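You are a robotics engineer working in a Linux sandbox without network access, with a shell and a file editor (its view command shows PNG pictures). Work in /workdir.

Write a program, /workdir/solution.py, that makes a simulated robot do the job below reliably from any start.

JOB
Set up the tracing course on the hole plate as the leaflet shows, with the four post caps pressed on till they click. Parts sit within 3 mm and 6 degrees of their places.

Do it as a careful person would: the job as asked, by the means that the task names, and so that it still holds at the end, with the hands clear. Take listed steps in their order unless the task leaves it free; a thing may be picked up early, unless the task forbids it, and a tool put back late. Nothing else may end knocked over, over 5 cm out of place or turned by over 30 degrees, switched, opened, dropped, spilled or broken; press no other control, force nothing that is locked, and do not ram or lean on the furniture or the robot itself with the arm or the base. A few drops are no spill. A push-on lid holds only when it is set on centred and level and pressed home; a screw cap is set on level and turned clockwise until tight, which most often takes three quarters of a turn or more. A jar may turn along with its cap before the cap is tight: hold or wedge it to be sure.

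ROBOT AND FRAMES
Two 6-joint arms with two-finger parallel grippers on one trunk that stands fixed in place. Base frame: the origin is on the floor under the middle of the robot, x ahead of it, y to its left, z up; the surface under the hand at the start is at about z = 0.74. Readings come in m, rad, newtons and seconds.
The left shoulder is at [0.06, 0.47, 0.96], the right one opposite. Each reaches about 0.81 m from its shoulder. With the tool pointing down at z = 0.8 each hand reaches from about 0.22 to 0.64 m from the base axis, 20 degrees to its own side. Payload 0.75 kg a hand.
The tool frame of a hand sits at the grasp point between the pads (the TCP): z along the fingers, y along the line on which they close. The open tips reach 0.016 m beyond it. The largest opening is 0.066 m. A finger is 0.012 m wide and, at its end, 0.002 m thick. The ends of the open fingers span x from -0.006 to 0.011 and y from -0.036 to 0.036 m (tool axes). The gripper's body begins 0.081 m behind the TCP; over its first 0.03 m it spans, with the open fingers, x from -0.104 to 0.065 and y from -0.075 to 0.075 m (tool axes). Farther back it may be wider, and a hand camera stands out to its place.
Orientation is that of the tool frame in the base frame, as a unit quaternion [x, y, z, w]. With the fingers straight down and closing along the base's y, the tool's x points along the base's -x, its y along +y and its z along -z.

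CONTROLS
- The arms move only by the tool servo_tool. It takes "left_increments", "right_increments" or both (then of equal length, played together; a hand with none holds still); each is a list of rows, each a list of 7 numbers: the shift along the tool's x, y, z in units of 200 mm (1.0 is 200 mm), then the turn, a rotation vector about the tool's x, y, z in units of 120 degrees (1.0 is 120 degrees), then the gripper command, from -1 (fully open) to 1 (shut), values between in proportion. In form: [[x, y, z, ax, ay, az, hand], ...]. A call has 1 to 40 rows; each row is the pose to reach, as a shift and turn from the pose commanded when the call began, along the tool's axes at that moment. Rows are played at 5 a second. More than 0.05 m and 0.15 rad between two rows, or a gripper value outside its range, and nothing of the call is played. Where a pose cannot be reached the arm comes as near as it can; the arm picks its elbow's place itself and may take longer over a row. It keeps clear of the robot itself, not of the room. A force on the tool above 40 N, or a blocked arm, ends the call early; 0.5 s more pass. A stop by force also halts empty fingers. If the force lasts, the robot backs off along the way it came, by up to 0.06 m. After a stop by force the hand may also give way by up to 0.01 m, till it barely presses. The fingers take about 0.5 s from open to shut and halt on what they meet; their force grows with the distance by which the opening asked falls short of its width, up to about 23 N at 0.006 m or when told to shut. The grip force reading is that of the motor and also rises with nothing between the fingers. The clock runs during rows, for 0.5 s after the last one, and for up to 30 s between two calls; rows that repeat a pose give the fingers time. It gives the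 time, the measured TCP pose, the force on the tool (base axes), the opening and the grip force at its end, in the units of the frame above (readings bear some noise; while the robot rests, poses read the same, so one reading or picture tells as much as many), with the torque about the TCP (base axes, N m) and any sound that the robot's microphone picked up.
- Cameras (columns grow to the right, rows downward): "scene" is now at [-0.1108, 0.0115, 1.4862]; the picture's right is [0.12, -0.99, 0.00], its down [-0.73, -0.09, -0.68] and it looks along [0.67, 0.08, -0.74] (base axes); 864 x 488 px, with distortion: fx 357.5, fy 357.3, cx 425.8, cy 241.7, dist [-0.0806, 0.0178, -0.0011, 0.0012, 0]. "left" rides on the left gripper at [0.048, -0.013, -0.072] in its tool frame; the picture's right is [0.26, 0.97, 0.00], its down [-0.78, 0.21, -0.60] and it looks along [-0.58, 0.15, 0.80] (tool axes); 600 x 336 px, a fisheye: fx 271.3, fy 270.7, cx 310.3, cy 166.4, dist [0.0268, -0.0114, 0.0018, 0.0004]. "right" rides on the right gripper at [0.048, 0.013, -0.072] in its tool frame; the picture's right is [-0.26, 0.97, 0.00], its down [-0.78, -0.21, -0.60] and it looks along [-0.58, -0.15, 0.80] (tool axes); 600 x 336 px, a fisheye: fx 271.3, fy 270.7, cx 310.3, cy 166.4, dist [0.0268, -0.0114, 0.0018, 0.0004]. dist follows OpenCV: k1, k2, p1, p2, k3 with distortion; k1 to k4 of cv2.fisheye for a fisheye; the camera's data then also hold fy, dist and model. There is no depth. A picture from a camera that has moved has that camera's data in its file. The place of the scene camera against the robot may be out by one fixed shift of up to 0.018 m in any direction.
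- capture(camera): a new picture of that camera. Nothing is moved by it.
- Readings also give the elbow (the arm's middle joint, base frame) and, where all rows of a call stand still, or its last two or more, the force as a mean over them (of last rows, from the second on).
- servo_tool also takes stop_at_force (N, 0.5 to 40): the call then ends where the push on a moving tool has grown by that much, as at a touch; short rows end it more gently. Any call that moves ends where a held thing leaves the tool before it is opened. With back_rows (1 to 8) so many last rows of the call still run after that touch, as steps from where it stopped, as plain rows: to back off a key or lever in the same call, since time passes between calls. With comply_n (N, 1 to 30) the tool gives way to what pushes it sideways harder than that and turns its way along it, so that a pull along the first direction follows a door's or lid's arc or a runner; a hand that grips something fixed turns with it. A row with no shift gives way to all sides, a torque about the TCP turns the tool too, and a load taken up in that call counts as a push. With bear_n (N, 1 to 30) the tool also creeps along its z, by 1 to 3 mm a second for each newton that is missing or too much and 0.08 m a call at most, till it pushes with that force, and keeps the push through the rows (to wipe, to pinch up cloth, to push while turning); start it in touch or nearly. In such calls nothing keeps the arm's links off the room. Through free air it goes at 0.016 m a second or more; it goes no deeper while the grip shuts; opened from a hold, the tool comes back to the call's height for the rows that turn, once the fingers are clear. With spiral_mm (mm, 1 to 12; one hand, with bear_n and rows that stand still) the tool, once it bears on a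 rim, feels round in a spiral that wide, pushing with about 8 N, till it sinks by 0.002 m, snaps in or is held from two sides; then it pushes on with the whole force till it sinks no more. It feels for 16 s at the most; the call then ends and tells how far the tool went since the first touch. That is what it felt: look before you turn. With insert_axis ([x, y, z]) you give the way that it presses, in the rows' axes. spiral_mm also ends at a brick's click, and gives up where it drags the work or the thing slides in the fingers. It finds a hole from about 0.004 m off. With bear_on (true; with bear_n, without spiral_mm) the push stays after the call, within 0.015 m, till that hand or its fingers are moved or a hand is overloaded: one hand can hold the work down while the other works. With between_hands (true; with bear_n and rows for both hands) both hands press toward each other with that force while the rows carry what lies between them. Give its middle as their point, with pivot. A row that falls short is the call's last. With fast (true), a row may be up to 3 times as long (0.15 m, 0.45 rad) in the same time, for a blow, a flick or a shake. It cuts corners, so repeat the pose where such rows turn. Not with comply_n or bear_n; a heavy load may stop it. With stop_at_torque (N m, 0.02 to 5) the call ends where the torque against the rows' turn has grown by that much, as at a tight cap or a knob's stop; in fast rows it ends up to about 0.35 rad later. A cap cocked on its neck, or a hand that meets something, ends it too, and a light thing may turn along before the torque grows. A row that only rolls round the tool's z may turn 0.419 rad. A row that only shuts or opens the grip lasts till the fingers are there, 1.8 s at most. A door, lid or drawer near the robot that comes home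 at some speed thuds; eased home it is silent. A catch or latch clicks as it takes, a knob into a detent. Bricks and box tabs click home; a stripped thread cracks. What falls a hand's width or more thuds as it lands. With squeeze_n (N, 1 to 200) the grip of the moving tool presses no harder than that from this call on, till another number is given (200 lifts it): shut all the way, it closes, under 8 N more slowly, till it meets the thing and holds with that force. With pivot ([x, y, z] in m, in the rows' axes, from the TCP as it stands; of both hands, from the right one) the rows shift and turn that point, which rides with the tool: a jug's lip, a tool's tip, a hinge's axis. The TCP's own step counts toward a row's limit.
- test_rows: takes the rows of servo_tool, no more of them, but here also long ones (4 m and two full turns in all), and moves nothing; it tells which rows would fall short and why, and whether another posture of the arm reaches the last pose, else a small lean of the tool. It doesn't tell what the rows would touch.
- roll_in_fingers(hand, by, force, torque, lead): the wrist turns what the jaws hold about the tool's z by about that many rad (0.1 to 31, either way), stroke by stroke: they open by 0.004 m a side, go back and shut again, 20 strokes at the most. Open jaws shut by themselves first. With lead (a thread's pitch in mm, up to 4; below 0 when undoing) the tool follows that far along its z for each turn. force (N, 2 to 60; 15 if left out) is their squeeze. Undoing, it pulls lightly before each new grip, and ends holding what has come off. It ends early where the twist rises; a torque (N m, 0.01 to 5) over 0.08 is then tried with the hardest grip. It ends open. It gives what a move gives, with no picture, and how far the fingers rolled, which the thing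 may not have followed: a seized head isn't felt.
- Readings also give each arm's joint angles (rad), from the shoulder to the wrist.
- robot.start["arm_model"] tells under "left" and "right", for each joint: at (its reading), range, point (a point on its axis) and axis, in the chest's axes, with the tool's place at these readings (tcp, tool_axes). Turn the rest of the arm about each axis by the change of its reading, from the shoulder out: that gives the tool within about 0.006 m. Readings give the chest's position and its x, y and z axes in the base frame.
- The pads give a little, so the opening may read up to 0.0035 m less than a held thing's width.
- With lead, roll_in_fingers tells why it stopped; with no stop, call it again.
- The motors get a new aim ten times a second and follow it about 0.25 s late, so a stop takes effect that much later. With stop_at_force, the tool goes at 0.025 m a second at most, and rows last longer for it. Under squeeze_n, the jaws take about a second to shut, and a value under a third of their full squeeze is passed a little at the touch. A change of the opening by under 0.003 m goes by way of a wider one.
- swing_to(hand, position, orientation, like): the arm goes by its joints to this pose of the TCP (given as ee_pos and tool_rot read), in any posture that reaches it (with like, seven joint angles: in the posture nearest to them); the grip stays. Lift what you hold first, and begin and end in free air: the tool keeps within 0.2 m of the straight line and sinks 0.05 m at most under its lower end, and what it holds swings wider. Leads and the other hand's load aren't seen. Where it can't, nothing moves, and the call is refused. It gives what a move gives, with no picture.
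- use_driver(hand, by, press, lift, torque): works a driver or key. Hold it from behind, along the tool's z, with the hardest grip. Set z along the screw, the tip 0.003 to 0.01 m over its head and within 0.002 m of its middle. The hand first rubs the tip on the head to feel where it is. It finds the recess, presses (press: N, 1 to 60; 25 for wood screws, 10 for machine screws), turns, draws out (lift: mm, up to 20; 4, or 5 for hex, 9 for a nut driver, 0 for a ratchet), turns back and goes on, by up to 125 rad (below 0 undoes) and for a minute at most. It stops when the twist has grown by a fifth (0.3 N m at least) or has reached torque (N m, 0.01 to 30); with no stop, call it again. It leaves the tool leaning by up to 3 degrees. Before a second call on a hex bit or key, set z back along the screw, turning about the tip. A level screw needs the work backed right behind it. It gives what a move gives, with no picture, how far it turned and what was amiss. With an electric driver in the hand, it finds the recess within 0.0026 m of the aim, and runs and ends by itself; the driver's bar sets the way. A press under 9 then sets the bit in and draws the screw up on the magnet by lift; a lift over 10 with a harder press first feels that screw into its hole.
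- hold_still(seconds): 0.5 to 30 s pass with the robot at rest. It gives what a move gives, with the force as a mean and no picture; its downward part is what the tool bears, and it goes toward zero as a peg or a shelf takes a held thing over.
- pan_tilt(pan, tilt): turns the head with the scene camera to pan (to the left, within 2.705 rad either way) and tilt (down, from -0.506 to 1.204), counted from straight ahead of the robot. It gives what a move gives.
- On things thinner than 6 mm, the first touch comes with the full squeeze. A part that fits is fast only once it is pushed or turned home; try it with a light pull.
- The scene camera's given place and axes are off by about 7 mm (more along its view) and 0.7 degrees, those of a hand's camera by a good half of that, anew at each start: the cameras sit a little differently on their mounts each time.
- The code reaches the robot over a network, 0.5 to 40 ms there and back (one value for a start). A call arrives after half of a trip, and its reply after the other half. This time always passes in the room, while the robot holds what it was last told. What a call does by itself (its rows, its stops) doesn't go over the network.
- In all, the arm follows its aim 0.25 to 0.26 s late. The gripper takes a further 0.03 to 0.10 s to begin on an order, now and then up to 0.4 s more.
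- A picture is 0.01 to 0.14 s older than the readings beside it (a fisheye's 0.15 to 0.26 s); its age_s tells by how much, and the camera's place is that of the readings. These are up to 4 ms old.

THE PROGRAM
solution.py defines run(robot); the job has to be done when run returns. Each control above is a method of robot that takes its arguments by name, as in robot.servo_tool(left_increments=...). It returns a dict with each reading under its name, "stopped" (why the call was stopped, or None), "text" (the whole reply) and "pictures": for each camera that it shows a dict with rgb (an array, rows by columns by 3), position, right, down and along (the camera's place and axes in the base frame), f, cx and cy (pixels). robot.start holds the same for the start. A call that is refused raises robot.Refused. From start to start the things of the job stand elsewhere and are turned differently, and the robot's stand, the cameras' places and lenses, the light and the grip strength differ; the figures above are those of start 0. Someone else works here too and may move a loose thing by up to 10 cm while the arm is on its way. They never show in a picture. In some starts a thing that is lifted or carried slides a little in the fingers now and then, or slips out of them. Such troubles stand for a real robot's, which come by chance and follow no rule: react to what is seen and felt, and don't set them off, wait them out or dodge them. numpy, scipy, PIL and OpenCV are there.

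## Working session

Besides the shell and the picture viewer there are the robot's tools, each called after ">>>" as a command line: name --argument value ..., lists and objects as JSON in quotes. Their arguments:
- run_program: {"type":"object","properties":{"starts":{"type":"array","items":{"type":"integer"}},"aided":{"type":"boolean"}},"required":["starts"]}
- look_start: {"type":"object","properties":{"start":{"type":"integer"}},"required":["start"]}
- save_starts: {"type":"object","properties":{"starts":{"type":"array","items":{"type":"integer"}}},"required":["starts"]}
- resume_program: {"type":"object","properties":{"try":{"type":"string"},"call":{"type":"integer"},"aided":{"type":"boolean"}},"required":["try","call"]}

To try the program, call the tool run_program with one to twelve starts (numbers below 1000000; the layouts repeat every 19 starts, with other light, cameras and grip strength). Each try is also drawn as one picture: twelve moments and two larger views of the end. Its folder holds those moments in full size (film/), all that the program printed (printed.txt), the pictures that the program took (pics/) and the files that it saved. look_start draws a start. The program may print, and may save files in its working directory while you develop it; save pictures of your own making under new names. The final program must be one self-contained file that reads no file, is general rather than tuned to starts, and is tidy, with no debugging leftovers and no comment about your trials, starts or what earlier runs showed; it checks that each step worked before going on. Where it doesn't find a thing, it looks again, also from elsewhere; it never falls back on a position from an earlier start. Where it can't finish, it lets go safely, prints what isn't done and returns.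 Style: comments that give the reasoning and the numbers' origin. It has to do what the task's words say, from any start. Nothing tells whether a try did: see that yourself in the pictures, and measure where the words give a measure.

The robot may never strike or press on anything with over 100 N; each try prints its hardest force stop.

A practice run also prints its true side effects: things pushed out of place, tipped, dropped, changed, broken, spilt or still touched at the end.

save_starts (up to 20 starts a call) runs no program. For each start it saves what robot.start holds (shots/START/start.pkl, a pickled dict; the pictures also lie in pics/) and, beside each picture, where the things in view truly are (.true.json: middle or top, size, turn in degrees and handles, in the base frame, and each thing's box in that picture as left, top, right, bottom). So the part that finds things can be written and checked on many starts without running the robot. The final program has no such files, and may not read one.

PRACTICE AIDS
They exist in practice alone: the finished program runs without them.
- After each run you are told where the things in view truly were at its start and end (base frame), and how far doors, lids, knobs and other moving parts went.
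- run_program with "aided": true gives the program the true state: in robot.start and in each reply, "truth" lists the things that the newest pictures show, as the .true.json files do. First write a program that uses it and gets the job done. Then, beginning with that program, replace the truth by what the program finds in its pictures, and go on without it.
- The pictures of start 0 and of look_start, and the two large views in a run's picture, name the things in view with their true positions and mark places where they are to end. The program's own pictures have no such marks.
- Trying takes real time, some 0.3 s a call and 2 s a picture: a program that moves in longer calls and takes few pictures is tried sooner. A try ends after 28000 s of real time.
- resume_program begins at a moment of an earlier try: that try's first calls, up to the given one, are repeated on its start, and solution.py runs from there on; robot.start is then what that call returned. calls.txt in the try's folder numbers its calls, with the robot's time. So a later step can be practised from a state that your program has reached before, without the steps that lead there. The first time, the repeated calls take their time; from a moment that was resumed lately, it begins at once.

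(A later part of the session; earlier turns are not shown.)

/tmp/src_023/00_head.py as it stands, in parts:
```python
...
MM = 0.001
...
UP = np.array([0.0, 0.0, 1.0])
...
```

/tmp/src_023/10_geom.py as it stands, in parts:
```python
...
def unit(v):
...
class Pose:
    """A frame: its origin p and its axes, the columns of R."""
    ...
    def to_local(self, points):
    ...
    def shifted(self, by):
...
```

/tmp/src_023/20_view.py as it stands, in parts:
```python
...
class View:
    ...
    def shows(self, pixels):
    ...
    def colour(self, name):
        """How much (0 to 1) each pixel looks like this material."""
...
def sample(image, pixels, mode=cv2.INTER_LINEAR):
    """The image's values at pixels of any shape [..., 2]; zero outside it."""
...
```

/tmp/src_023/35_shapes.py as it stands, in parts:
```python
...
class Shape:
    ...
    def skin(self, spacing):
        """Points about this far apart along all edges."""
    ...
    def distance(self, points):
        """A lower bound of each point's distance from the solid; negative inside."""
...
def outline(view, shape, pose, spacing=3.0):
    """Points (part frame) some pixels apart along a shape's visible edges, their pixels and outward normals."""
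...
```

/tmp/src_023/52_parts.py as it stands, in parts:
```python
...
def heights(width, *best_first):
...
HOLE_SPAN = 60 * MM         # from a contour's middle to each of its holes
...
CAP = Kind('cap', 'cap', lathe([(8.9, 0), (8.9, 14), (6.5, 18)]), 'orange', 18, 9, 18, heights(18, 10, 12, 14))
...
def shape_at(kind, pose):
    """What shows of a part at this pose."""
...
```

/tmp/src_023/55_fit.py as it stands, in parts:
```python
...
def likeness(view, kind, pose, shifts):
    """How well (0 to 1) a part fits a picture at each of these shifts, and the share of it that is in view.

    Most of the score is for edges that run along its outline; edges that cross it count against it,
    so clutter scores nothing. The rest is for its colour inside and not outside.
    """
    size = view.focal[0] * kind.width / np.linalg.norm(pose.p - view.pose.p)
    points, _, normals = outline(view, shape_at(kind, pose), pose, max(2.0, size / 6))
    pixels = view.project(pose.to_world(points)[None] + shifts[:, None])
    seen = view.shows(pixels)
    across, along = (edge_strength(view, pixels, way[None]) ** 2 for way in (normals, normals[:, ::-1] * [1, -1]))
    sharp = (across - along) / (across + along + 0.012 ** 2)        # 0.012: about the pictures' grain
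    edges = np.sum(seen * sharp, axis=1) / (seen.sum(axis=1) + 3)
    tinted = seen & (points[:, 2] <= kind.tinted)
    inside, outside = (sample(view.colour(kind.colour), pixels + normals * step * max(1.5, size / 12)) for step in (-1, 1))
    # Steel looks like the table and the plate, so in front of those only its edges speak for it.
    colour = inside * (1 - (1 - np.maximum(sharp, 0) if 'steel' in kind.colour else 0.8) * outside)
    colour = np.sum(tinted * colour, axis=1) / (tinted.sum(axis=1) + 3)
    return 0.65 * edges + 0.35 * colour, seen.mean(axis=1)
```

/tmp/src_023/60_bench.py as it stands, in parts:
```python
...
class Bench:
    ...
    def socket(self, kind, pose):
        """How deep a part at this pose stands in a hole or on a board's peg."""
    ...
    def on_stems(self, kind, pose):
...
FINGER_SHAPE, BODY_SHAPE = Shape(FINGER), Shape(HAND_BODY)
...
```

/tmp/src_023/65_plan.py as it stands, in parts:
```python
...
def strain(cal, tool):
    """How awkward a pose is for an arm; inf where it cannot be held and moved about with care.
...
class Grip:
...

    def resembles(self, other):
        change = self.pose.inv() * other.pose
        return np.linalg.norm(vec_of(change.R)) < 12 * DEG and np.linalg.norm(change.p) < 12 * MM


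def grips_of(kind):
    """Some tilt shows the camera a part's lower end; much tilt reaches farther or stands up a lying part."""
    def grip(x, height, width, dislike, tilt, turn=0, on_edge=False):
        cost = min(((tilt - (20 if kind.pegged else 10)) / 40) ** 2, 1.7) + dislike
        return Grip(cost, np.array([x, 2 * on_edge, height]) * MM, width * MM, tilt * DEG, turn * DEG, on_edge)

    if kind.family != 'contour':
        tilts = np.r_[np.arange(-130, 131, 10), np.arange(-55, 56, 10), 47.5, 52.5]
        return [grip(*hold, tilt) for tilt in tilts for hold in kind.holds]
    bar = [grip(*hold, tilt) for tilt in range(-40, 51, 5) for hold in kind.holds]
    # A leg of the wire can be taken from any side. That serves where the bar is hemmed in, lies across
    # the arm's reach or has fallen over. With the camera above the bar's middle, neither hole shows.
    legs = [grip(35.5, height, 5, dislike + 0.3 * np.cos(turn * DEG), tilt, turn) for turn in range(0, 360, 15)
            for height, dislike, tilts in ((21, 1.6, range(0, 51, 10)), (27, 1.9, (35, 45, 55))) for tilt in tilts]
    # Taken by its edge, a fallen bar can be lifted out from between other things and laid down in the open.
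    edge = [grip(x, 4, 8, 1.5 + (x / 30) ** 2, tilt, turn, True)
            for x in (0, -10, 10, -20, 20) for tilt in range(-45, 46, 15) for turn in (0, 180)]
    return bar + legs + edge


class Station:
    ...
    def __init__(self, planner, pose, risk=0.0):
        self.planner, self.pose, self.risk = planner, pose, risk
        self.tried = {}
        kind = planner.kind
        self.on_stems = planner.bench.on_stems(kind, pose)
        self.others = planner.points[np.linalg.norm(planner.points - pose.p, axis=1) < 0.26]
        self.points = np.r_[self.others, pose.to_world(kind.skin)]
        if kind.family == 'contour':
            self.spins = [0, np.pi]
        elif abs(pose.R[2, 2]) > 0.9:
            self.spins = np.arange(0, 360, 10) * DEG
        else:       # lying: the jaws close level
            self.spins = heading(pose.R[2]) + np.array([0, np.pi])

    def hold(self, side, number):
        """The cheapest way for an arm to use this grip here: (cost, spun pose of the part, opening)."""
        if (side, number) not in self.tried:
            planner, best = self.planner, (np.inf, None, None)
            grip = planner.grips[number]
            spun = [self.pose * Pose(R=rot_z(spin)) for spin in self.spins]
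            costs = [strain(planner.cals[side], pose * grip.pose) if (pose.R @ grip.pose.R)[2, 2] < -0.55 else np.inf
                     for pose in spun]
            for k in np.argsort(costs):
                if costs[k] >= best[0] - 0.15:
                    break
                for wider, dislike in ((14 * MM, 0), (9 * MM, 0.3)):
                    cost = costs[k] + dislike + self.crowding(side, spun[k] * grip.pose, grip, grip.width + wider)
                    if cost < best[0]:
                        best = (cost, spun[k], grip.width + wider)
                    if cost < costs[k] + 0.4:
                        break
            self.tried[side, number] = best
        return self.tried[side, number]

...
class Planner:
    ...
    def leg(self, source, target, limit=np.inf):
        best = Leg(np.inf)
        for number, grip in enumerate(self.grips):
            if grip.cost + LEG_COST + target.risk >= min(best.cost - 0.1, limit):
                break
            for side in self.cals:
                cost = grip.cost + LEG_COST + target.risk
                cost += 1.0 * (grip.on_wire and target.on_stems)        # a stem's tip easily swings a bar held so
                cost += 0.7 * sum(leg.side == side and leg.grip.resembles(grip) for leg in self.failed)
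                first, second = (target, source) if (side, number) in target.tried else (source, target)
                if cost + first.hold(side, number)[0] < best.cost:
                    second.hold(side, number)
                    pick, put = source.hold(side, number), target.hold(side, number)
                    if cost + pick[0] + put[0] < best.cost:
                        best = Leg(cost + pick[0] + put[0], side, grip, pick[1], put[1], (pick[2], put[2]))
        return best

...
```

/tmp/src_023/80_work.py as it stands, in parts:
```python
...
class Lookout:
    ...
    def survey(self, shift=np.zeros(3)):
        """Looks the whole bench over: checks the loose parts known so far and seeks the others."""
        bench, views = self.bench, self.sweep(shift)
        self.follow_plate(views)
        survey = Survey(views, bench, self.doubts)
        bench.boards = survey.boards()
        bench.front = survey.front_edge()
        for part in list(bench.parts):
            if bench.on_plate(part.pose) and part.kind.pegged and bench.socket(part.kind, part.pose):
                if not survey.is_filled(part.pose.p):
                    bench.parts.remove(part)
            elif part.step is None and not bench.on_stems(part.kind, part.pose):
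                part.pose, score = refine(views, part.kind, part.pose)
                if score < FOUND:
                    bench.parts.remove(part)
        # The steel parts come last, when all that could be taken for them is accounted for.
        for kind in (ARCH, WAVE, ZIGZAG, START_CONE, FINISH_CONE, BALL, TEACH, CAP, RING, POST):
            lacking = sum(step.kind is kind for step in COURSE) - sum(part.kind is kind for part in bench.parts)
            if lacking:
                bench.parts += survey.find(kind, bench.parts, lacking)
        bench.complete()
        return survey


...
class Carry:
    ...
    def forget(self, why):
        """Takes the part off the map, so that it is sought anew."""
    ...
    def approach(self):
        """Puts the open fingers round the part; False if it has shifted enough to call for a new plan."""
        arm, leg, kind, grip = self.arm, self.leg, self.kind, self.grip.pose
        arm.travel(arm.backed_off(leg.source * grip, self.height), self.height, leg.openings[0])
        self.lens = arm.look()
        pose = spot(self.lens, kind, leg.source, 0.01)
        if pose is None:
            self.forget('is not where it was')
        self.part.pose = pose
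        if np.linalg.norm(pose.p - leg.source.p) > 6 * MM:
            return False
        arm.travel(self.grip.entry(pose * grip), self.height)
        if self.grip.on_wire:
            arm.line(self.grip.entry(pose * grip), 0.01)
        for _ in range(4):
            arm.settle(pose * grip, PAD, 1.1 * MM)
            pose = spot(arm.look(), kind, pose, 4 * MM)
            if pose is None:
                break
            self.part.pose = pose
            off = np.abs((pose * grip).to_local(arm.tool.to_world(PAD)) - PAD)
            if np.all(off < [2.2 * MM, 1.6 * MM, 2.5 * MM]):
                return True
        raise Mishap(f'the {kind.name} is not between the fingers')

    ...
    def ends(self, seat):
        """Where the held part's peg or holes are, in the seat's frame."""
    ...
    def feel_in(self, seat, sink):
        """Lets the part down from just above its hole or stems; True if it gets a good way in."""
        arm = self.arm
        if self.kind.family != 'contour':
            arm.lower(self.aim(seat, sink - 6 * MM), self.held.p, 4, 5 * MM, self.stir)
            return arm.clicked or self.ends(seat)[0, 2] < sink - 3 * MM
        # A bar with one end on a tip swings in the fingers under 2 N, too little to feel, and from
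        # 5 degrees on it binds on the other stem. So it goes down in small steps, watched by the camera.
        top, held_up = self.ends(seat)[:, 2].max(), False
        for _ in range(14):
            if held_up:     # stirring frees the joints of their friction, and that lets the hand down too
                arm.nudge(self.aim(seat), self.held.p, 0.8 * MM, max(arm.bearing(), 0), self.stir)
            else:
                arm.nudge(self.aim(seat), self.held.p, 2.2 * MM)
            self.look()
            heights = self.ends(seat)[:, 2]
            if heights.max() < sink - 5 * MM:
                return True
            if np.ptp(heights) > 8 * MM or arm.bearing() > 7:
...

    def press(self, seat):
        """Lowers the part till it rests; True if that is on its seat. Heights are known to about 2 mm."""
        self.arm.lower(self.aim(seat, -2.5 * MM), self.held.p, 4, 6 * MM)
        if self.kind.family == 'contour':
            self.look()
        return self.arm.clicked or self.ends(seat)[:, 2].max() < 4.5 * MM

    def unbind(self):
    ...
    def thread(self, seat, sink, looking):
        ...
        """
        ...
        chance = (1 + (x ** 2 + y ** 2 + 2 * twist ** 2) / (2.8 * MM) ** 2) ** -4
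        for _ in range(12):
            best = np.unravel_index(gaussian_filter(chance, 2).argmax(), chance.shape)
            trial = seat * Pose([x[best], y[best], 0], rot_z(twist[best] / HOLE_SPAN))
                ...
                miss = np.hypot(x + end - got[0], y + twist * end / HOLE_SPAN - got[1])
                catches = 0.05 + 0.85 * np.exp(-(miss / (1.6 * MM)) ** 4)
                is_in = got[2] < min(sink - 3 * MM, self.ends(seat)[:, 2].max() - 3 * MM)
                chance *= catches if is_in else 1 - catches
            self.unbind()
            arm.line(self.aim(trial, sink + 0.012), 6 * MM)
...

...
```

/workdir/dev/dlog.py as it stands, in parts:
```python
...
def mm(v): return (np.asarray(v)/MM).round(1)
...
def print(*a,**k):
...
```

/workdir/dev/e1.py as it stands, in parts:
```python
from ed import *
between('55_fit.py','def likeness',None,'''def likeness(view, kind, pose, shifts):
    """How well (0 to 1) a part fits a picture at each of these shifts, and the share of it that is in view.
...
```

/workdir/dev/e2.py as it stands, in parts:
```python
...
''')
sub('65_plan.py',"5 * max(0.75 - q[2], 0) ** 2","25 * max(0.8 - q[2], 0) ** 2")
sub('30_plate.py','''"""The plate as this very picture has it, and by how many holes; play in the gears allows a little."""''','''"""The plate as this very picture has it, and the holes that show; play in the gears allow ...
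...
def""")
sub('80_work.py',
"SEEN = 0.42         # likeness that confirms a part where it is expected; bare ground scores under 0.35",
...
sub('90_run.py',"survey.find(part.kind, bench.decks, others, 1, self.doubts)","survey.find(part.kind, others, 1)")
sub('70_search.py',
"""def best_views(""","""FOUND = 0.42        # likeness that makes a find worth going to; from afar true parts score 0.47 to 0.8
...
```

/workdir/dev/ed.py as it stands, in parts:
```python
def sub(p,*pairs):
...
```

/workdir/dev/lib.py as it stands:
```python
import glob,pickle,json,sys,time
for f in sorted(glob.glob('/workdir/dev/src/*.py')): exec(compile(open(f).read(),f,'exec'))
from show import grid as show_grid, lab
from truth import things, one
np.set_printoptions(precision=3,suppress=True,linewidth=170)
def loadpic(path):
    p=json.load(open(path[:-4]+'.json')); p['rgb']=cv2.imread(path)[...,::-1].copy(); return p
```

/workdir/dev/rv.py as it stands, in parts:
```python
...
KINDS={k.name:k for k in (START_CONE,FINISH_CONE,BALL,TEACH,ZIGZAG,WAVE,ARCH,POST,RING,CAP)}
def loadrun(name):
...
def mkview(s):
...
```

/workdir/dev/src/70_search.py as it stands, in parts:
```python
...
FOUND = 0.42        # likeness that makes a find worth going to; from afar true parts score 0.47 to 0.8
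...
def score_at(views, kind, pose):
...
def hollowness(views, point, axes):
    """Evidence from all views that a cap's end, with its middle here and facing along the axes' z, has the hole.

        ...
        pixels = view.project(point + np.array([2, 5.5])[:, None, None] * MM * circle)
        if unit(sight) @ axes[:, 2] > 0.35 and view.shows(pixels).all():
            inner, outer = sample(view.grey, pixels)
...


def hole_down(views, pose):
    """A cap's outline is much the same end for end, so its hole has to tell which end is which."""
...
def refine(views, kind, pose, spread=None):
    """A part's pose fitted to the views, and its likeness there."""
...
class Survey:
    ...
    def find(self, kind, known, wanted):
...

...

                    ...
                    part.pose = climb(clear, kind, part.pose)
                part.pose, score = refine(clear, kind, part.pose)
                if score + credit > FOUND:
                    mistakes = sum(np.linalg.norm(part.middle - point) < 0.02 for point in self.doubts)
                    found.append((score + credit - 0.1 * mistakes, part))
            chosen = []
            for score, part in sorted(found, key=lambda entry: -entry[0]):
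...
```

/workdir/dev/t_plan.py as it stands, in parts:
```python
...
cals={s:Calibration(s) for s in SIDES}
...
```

```bash
cd /workdir/dev; cat > t_tint.py <<'E'
from rv import *
import collections,gc
R=collections.defaultdict(list)
def parts(view,kind,pose):
    size=view.focal[0]*kind.width/np.linalg.norm(pose.p-view.pose.p)
    points,pixels,normals=outline(view,shape_at(kind,pose),pose,max(2.0,size/6))
    t=view.shows(pixels)&(points[:,2]<=kind.tinted)
    ins=sample(view.colour(kind.colour),pixels-normals*max(1.5,size/12))
    return (t*ins).sum()/(t.sum()+1e-9), score_at([view],kind,pose)
for name in sys.argv[1:]:
    d=loadrun(name)
    for n,s in enumerate(d['shots']):
        if s['fits'] and not s['tag'].endswith('feel_in'):
            k,new,old=s['fits'][-1]; v=mkview(s); c,sc=parts(v,KINDS[k],Pose(*new)); R[k].append((round(float(c),2),round(float(sc),2),name[-2:],n,s['tag'][:6]))
    del d; gc.collect()
for k,v in R.items():
    v=[x for x in v if x[1]>0.33]; v.sort(); print(k,len(v),'median %.2f'%v[len(v)//2][0],v[:9])
E
python3 t_tint.py 023_start{58,60,62,64,67,68,72,73,74,75}
```

```text
start cone 58 median 0.85 [(0.67, 0.61, '72', 33, 'approa'), (0.69, 0.64, '75', 40, 'inspec'), (0.73, 0.7, '58', 37, 'inspec'), (0.73, 0.73, '58', 32, 'approa'), (0.74, 0.76, '62', 33, 'approa'), (0.75, 0.6, '72', 32, 'approa'), (0.75, 0.66, '62', 35, 'look:b'), (0.75, 0.67, '62', 36, 'inspec'), (0.75, 0.71, '60', 38, 'inspec')]
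finish cone 68 median 0.87 [(0.61, 0.69, '75', 45, 'inspec'), (0.62, 0.66, '60', 43, 'inspec'), (0.67, 0.69, '67', 42, 'inspec'), (0.73, 0.72, '68', 42, 'inspec'), (0.75, 0.71, '62', 42, 'inspec'), (0.76, 0.71, '60', 42, 'look:b'), (0.77, 0.64, '64', 62, 'look:b'), (0.77, 0.69, '58', 38, 'approa'), (0.78, 0.67, '75', 44, 'look:b')]
gauge ball 59 median 0.98 [(0.61, 0.63, '62', 44, 'approa'), (0.8, 0.64, '62', 43, 'approa'), (0.9, 0.7, '75', 46, 'approa'), (0.92, 0.65, '73', 45, 'inspec'), (0.94, 0.64, '58', 45, 'look:b'), (0.95, 0.66, '73', 46, 'approa'), (0.95, 0.71, '75', 47, 'approa'), (0.95, 0.72, '72', 47, 'inspec'), (0.95, 0.75, '58', 50, 'look:b')]
teach point 56 median 0.79 [(0.62, 0.66, '60', 55, 'inspec'), (0.62, 0.7, '73', 52, 'approa'), (0.63, 0.7, '75', 55, 'inspec'), (0.65, 0.7, '58', 58, 'inspec'), (0.65, 0.7, '74', 50, 'approa'), (0.65, 0.72, '68', 60, 'inspec'), (0.66, 0.65, '60', 49, 'approa'), (0.67, 0.68, '62', 48, 'approa'), (0.68, 0.7, '73', 56, 'inspec')]
post 230 median 0.62 [(0.44, 0.63, '72', 78, 'inspec'), (0.46, 0.59, '72', 62, 'look:b'), (0.46, 0.63, '72', 63, 'inspec'), (0.49, 0.53, '72', 64, 'approa'), (0.49, 0.59, '73', 66, 'inspec'), (0.5, 0.52, '64', 79, 'inspec'), (0.5, 0.59, '68', 80, 'inspec'), (0.5, 0.6, '72', 65, 'approa'), (0.5, 0.61, '72', 77, 'look:b')]
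zigzag contour 91 median 0.79 [(0.43, 0.47, '64', 102, 'approa'), (0.45, 0.63, '73', 82, 'approa'), (0.47, 0.64, '62', 87, 'approa'), (0.5, 0.55, '73', 264, 'approa'), (0.53, 0.55, '60', 77, 'approa'), (0.54, 0.52, '75', 77, 'approa'), (0.56, 0.49, '62', 88, 'approa'), (0.57, 0.49, '62', 89, 'approa'), (0.6, 0.54, '62', 86, 'inspec')]
wave contour 113 median 0.68 [(0.28, 0.57, '73', 325, 'approa'), (0.29, 0.57, '64', 112, 'approa'), (0.31, 0.57, '64', 113, 'approa'), (0.34, 0.54, '64', 121, 'inspec'), (0.36, 0.55, '64', 120, 'look:p'), (0.38, 0.59, '68', 95, 'approa'), (0.39, 0.59, '73', 274, 'approa'), (0.41, 0.58, '64', 111, 'approa'), (0.42, 0.66, '72', 125, 'approa')]
arch contour 99 median 0.76 [(0.39, 0.61, '68', 111, 'approa'), (0.45, 0.58, '73', 382, 'inspec'), (0.48, 0.66, '64', 127, 'approa'), (0.49, 0.63, '75', 104, 'approa'), (0.5, 0.65, '75', 105, 'approa'), (0.51, 0.64, '67', 97, 'approa'), (0.56, 0.65, '75', 103, 'inspec'), (0.58, 0.64, '60', 122, 'look:p'), (0.59, 0.72, '75', 113, 'inspec')]
ring 139 median 0.98 [(0.71, 0.53, '72', 154, 'look:c'), (0.73, 0.75, '74', 113, 'approa'), (0.74, 0.67, '62', 205, 'look:b'), (0.75, 0.59, '60', 127, 'look:b'), (0.75, 0.72, '74', 145, 'approa'), (0.82, 0.76, '64', 138, 'approa'), (0.83, 0.61, '72', 155, 'look:b'), (0.84, 0.75, '75', 133, 'approa'), (0.85, 0.75, '74', 144, 'approa')]
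cap 287 median 0.81 [(0.0, 0.35, '58', 321, 'approa'), (0.01, 0.39, '58', 283, 'approa'), (0.01, 0.4, '73', 472, 'approa'), (0.01, 0.41, '58', 320, 'approa'), (0.01, 0.43, '58', 265, 'approa'), (0.01, 0.43, '58', 301, 'approa'), (0.01, 0.43, '58', 302, 'approa'), (0.01, 0.44, '58', 264, 'approa'), (0.01, 0.47, '73', 473, 'approa')]
```

```bash
cd /workdir/dev; python3 - <<'E'
import sys; sys.path.append('/workdir/dev')
from ed import *
sub('55_fit.py',
'''    so clutter scores nothing. The rest is for its colour inside and not outside.
''','''    so clutter scores nothing. The rest is for its colour inside and not outside. A true part has over
    0.25 of its colour just inside the outline; an outline with less than 0.2 loses most of its score.
''',
'''    colour = np.sum(tinted * colour, axis=1) / (tinted.sum(axis=1) + 3)
    return 0.65 * edges + 0.35 * colour, seen.mean(axis=1)
''','''    count = tinted.sum(axis=1) + 3
    edges *= np.minimum(0.4 + 3 * (np.sum(tinted * inside, axis=1) + 0.6) / count, 1)
    return 0.65 * edges + 0.35 * np.sum(tinted * colour, axis=1) / count, seen.mean(axis=1)
''')
sub('70_search.py',
'''        if unit(sight) @ axes[:, 2] > 0.35 and''','''        if unit(sight) @ axes[:, 2] > 0.3 and''',
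'''                part.pose, score = refine(clear, kind, part.pose)
''','''                part.pose, score = refine(clear, kind, part.pose)
                if kind is CAP and not self.bench.on_stems(kind, part.pose):
                    part.pose = hole_down(clear, part.pose)
                    score += 0.03 * np.clip(hollowness(clear, part.pose.p, -part.pose.R), 0, 1)
''')
sub('80_work.py',
'''                if score < FOUND:
                    bench.parts.remove(part)
''','''                if score < FOUND or part.kind is CAP:       # a cap that fell over would still fit its old pose
                    bench.parts.remove(part)
''',
'''            if pose is None:
                break
            self.part.pose = pose
''','''            if pose is None:
                self.forget('is not where it was')
            self.part.pose = pose
''',
'''        """Lowers the part till it rests; True if that is on its seat. Heights are known to about 2 mm."""
''','''        """Lowers the part till it rests; True if that is on its seat.

        Heights are known to about 2 mm, those of a bar's ends to 5 mm while the hand bears on it.
        """
''',
'''        return self.arm.clicked or self.ends(seat)[:, 2].max() < 4.5 * MM
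''','''        heights = self.ends(seat)[:, 2]
        return self.arm.clicked or heights.mean() < 4.5 * MM and heights.max() < 10 * MM
''',
'''        for _ in range(12):
            best = np''','''        for _ in range(10):
            best = np''',
'''                catches = 0.05 + 0.85 * np.exp(-(miss / (1.6 * MM)) ** 4)
                is_in = got[2] < min(sink - 3 * MM, self.ends(seat)[:, 2].max() - 3 * MM)
                chance *= catches if is_in else 1 - catches
''','''                if got[2] < min(sink, self.ends(seat)[:, 2].max()) - 3 * MM:        # this end went in
                    chance *= 0.2 + np.exp(-(miss / (2.2 * MM)) ** 2)
                else:       # it touched down about where it was aimed, and may have slid on from there
                    aimed = np.hypot(x - x[best], y - y[best] + (twist - twist[best]) * end / HOLE_SPAN)
                    chance *= (1 - 0.8 * np.exp(-(miss / (1.5 * MM)) ** 4)) * (1 - 0.5 * np.exp(-(aimed / (1.3 * MM)) ** 2))
''')
sub('65_plan.py',
'''    def resembles(self, other):
''','''    def fouls(self, kind):
        """Whether the shut fingers touch the part anywhere but near their pads, which would twist it."""
        local = self.pose.to_local(kind.skin[np.linalg.norm(kind.skin - self.pad, axis=1) > 0.016])
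        return FINGER_SHAPE.distance(np.c_[local[:, 0], np.abs(local[:, 1]) - 2 * MM, local[:, 2]]).min() < 0.7 * MM

    def resembles(self, other):
''',
'''    # Taken by its edge, a fallen''','''    for leg in legs:
        leg.cost += 1.5 * leg.fouls(kind)
    # Taken by its edge, a fallen''',
'''        self.on_stems = planner.bench.on_stems(kind, pose)
''','''        self.on_stems = planner.bench.on_stems(kind, pose)
        self.rises = [0, planner.bench.socket(kind, pose)] if self.on_stems else [0]
''',
'''            costs = [strain(planner.cals[side], pose * grip.pose) if (pose.R @ grip.pose.R)[2, 2] < -0.55 else np.inf
                     for pose in spun]
''','''            costs = [max(strain(planner.cals[side], pose.shifted(rise * UP) * grip.pose) for rise in self.rises)
                     if (pose.R @ grip.pose.R)[2, 2] < -0.55 else np.inf for pose in spun]
''',
'''cost += 1.0 * (grip.on_wire''','''cost += 1.8 * (grip.on_wire''')
E
cat t_plan.py; (timeout 570 python3 t_plan.py 0 1 2 3 4 5 6 7 8 9 > /tmp/a.txt 2>&1 & timeout 570 python3 t_plan.py 10 11 12 13 14 15 16 17 18 > /tmp/b.txt 2>&1; wait); cat /tmp/a.txt /tmp/b.txt | cut -c1-200 | head -30
```

```text
from tb import *
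cals={s:Calibration(s) for s in SIDES}
ONLY=True
def desc(legs):
    if legs is None: return 'NONE'
    return '>'.join('%s%d'%(l.side[0].upper(),round(l.grip.tilt/DEG))+('leg%d'%round(heading(np.cross(l.grip.pose.R[:,1],UP))/DEG) if l.grip.width<0.01 else '@%d,%d'%tuple(l.grip.pad[[0,2]]*1000) if l.grip.width>0.021 else '') for l in legs)+'(%.1f)'%(sum(l.cost-LEG_COST for l in legs))
for s in map(int,sys.argv[1:]):
    b=truth_bench(s); free=list(b.parts); out=[]; t0=time.time()
    for st in COURSE:
        c=[p for p in free if p.kind is st.kind]
        if not c: out.append('?'); continue
        p=min(c,key=lambda p:np.linalg.norm(p.pose.p-b.plate.p)); t1=time.time(); legs=Planner(b,cals,p).route(b.place(st)); free.remove(p); p.pose=b.place(st)
        out.append("" if ONLY and legs and st.kind.family!="contour" else st.kind.name[:2]+':'+desc(legs)+('[%.0fs]'%(time.time()-t1) if time.time()-t1>5 else ''))
    print(s,'%.0fs'%(time.time()-t0),' '.join(out),flush=True)
0 30s         zi:L5@0,1(0.7) wa:L35@-10,1(1.7) ar:L5@-10,1(0.5)      
1 26s         zi:L10@-10,1(0.9) wa:L40leg165(4.6)[11s] ar:L15@-10,1(0.5)      
2 46s         zi:L50@-20,4(3.8)[13s] wa:L5@0,1(0.7) ar:L5@-10,1(0.5)      
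3 32s         zi:L35@-20,1(2.5)[6s] wa:L5@0,1(0.4) ar:L10@0,7>R15@-10,7(3.0)[17s]      
4 35s         zi:L5@-10,1(0.9) wa:L35@-10,1(1.6) ar:L5@-10,1(0.6)      
5 51s         zi:L10@0,7>R10@0,7(2.6)[14s] wa:L5@-10,4(0.8) ar:L-35@-10,7(5.4)[17s]      
6 24s         zi:L20@0,4(1.6) wa:L35@-10,1(1.4) ar:L10@0,7>R10@0,7(2.8)[15s]      
7 74s ?        zi:L35@-20,1(2.5) wa:L45leg-150(5.3)[19s] ar:L10@0,7>R15@-10,7(3.0)[19s]      
8 67s         zi:L15@0,4(1.4)[5s] wa:L35leg-150(4.3)[20s] ar:L10@0,7>R10@0,7(2.8)[21s]      
9 35s         zi:L40@-10,1(2.1) wa:L5@0,1(0.8) ar:L5@-10,1(0.5)      
10 32s         zi:L30leg165(4.0)[14s] wa:L5@0,1(0.9) ar:L20@-10,1(1.1)      
11 87s         zi:L20@0,4(1.8) wa:L45leg-150(6.4)[32s] ar:L10@0,7>R15@-10,7(3.5)[27s]      
12 29s         zi:L5@0,1(0.9) wa:L45leg150(5.1)[13s] ar:L5@-10,1(0.4)      
13 38s         zi:L45@-10,1(2.7)[9s] wa:L20@-10,1(1.1) ar:L20@-10,1(1.0)      
14 38s         zi:L10@0,1(1.2) wa:L35leg-150(4.4)[13s] ar:L10@0,7>R5@0,7(3.4)[16s]      
15 44s         zi:L10@0,1(0.8) wa:L50@-20,4(5.0)[15s] ar:L15@-10,1(0.5)      
16 94s         zi:L0leg180>R5@0,7(2.9)[24s] wa:L35leg150(4.6)[16s] ar:L35leg165(4.7)[19s]      
17 58s         zi:L45leg-150(5.5)[27s] wa:L25@-10,1(1.2) ar:L20@-10,1(1.0)      
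18 35s         zi:L30@-20,1(2.2) wa:L25@0,1(0.9) ar:L10@0,7>R15@0,7(2.8)[13s]      
```

```bash
cd /workdir/dev; sed -i 's/cost += 1.8 \* (grip.on_wire/cost += 2.8 * (grip.on_wire/' src/65_plan.py; grep -h "^t=.*contour at.* 7.5\]" ../runs/02[1-3]*/log.txt | wc -l;  (timeout 570 python3 t_plan.py 1 7 8 10 11 > /tmp/a.txt 2>&1 & timeout 570 python3 t_plan.py 12 14 16 17 5 > /tmp/b.txt 2>&1; wait); cat /tmp/a.txt /tmp/b.txt | cut -c1-200 | head -30
```

```text
14
1 26s         zi:L10@-10,1(0.9) wa:L40leg165(5.6)[11s] ar:L15@-10,1(0.5)      
7 72s ?        zi:L35@-20,1(2.5) wa:L45leg-150(6.3)[24s] ar:L10@0,7>R15@-10,7(3.0)[16s]      
8 61s         zi:L15@0,4(1.4) wa:L35leg-150(5.3)[21s] ar:L10@0,7>R10@0,7(2.8)[20s]      
10 32s         zi:L50@-20,4(4.2)[14s] wa:L5@0,1(0.9) ar:L20@-10,1(1.1)      
11 91s         zi:L20@0,4(1.8) wa:L20leg-165>R-35@10,7(5.1)[38s] ar:L10@0,7>R15@-10,7(3.5)[27s]      
12 26s         zi:L5@0,1(0.9) wa:L20leg-165>R10@0,7(3.2)[11s] ar:L5@-10,1(0.4)      
14 38s         zi:L10@0,1(1.2) wa:L0leg180>R10@10,7(3.1)[13s] ar:L10@0,7>R5@0,7(3.4)[16s]      
16 87s         zi:L0leg180>R5@0,7(2.9)[19s] wa:L0leg180>R15@0,7(3.0)[16s] ar:L35leg165(5.7)[22s]      
17 65s         zi:L0leg180>R15@-20,7(4.4)[34s] wa:L25@-10,1(1.2) ar:L20@-10,1(1.0)      
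5 49s         zi:L10@0,7>R10@0,7(2.6)[13s] wa:L5@-10,4(0.8) ar:L-35@-10,7(5.4)[17s]      
```

```bash
cd /workdir/dev; ls; wc -l src/*.py; cat mk.sh; free -m
```

```text
base0.py
body.py
cal0.py
cal2.pkl
cal3.py
cal4.py
chk.py
col.py
con.py
devlog.py
dims.py
dlog.py
e1.py
e2.py
e3.py
e4.py
e4b.py
e5.py
e6.py
ed.py
exp_j.py
exp_k.py
fing.py
fing2.py
fing3.py
fr0.py
fr1.py
geo.py
geo2.py
kin_an.py
leaf.py
lib.py
mk.sh
mock.py
mos.py
pnp0.pkl
pnp0.py
reach.py
rv.py
sh.py
show.py
sight2.pkl
sight6.pkl
src
st.py
stiff.py
surv.py
t_asm.py
t_board.py
t_body.py
t_c.py
t_cal.py
t_cal2.py
t_cap.py
t_cap2.py
t_ct.py
t_edge.py
t_find.py
t_ih.py
t_in.py
t_j.py
t_l2.py
t_l3.py
t_leg.py
t_like.py
t_mem.py
t_mv.py
t_n.py
t_n2.py
t_obs.py
t_plan.py
t_plate.py
t_post.py
t_rec.py
t_s2.py
t_show.py
t_sv.py
t_sv2.py
t_sv3.py
t_tint.py
t_w2.py
t_wall.py
t_why.py
t_z.py
tb.py
truth.py
x0.py
x1.py
x2.py
x3.py
    19 src/00_head.py
   125 src/10_geom.py
   114 src/20_view.py
   175 src/30_plate.py
   130 src/35_shapes.py
   291 src/40_arm.py
    33 src/45_calib.py
   102 src/52_parts.py
    77 src/55_fit.py
   126 src/60_bench.py
   221 src/65_plan.py
   248 src/70_search.py
   504 src/80_work.py
    84 src/90_run.py
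  2249 total
#!/bin/bash
cd /workdir/dev; cat src/*.py "$@" > ../solution.py; python3 -c "exec(compile(open('/workdir/solution.py').read().replace(\"open('log.txt','w')\",'None'),'s','exec'))"
               total        used        free      shared  buff/cache   available
Mem:            3987         356        3439          13         432        3630
Swap:              0           0           0
```

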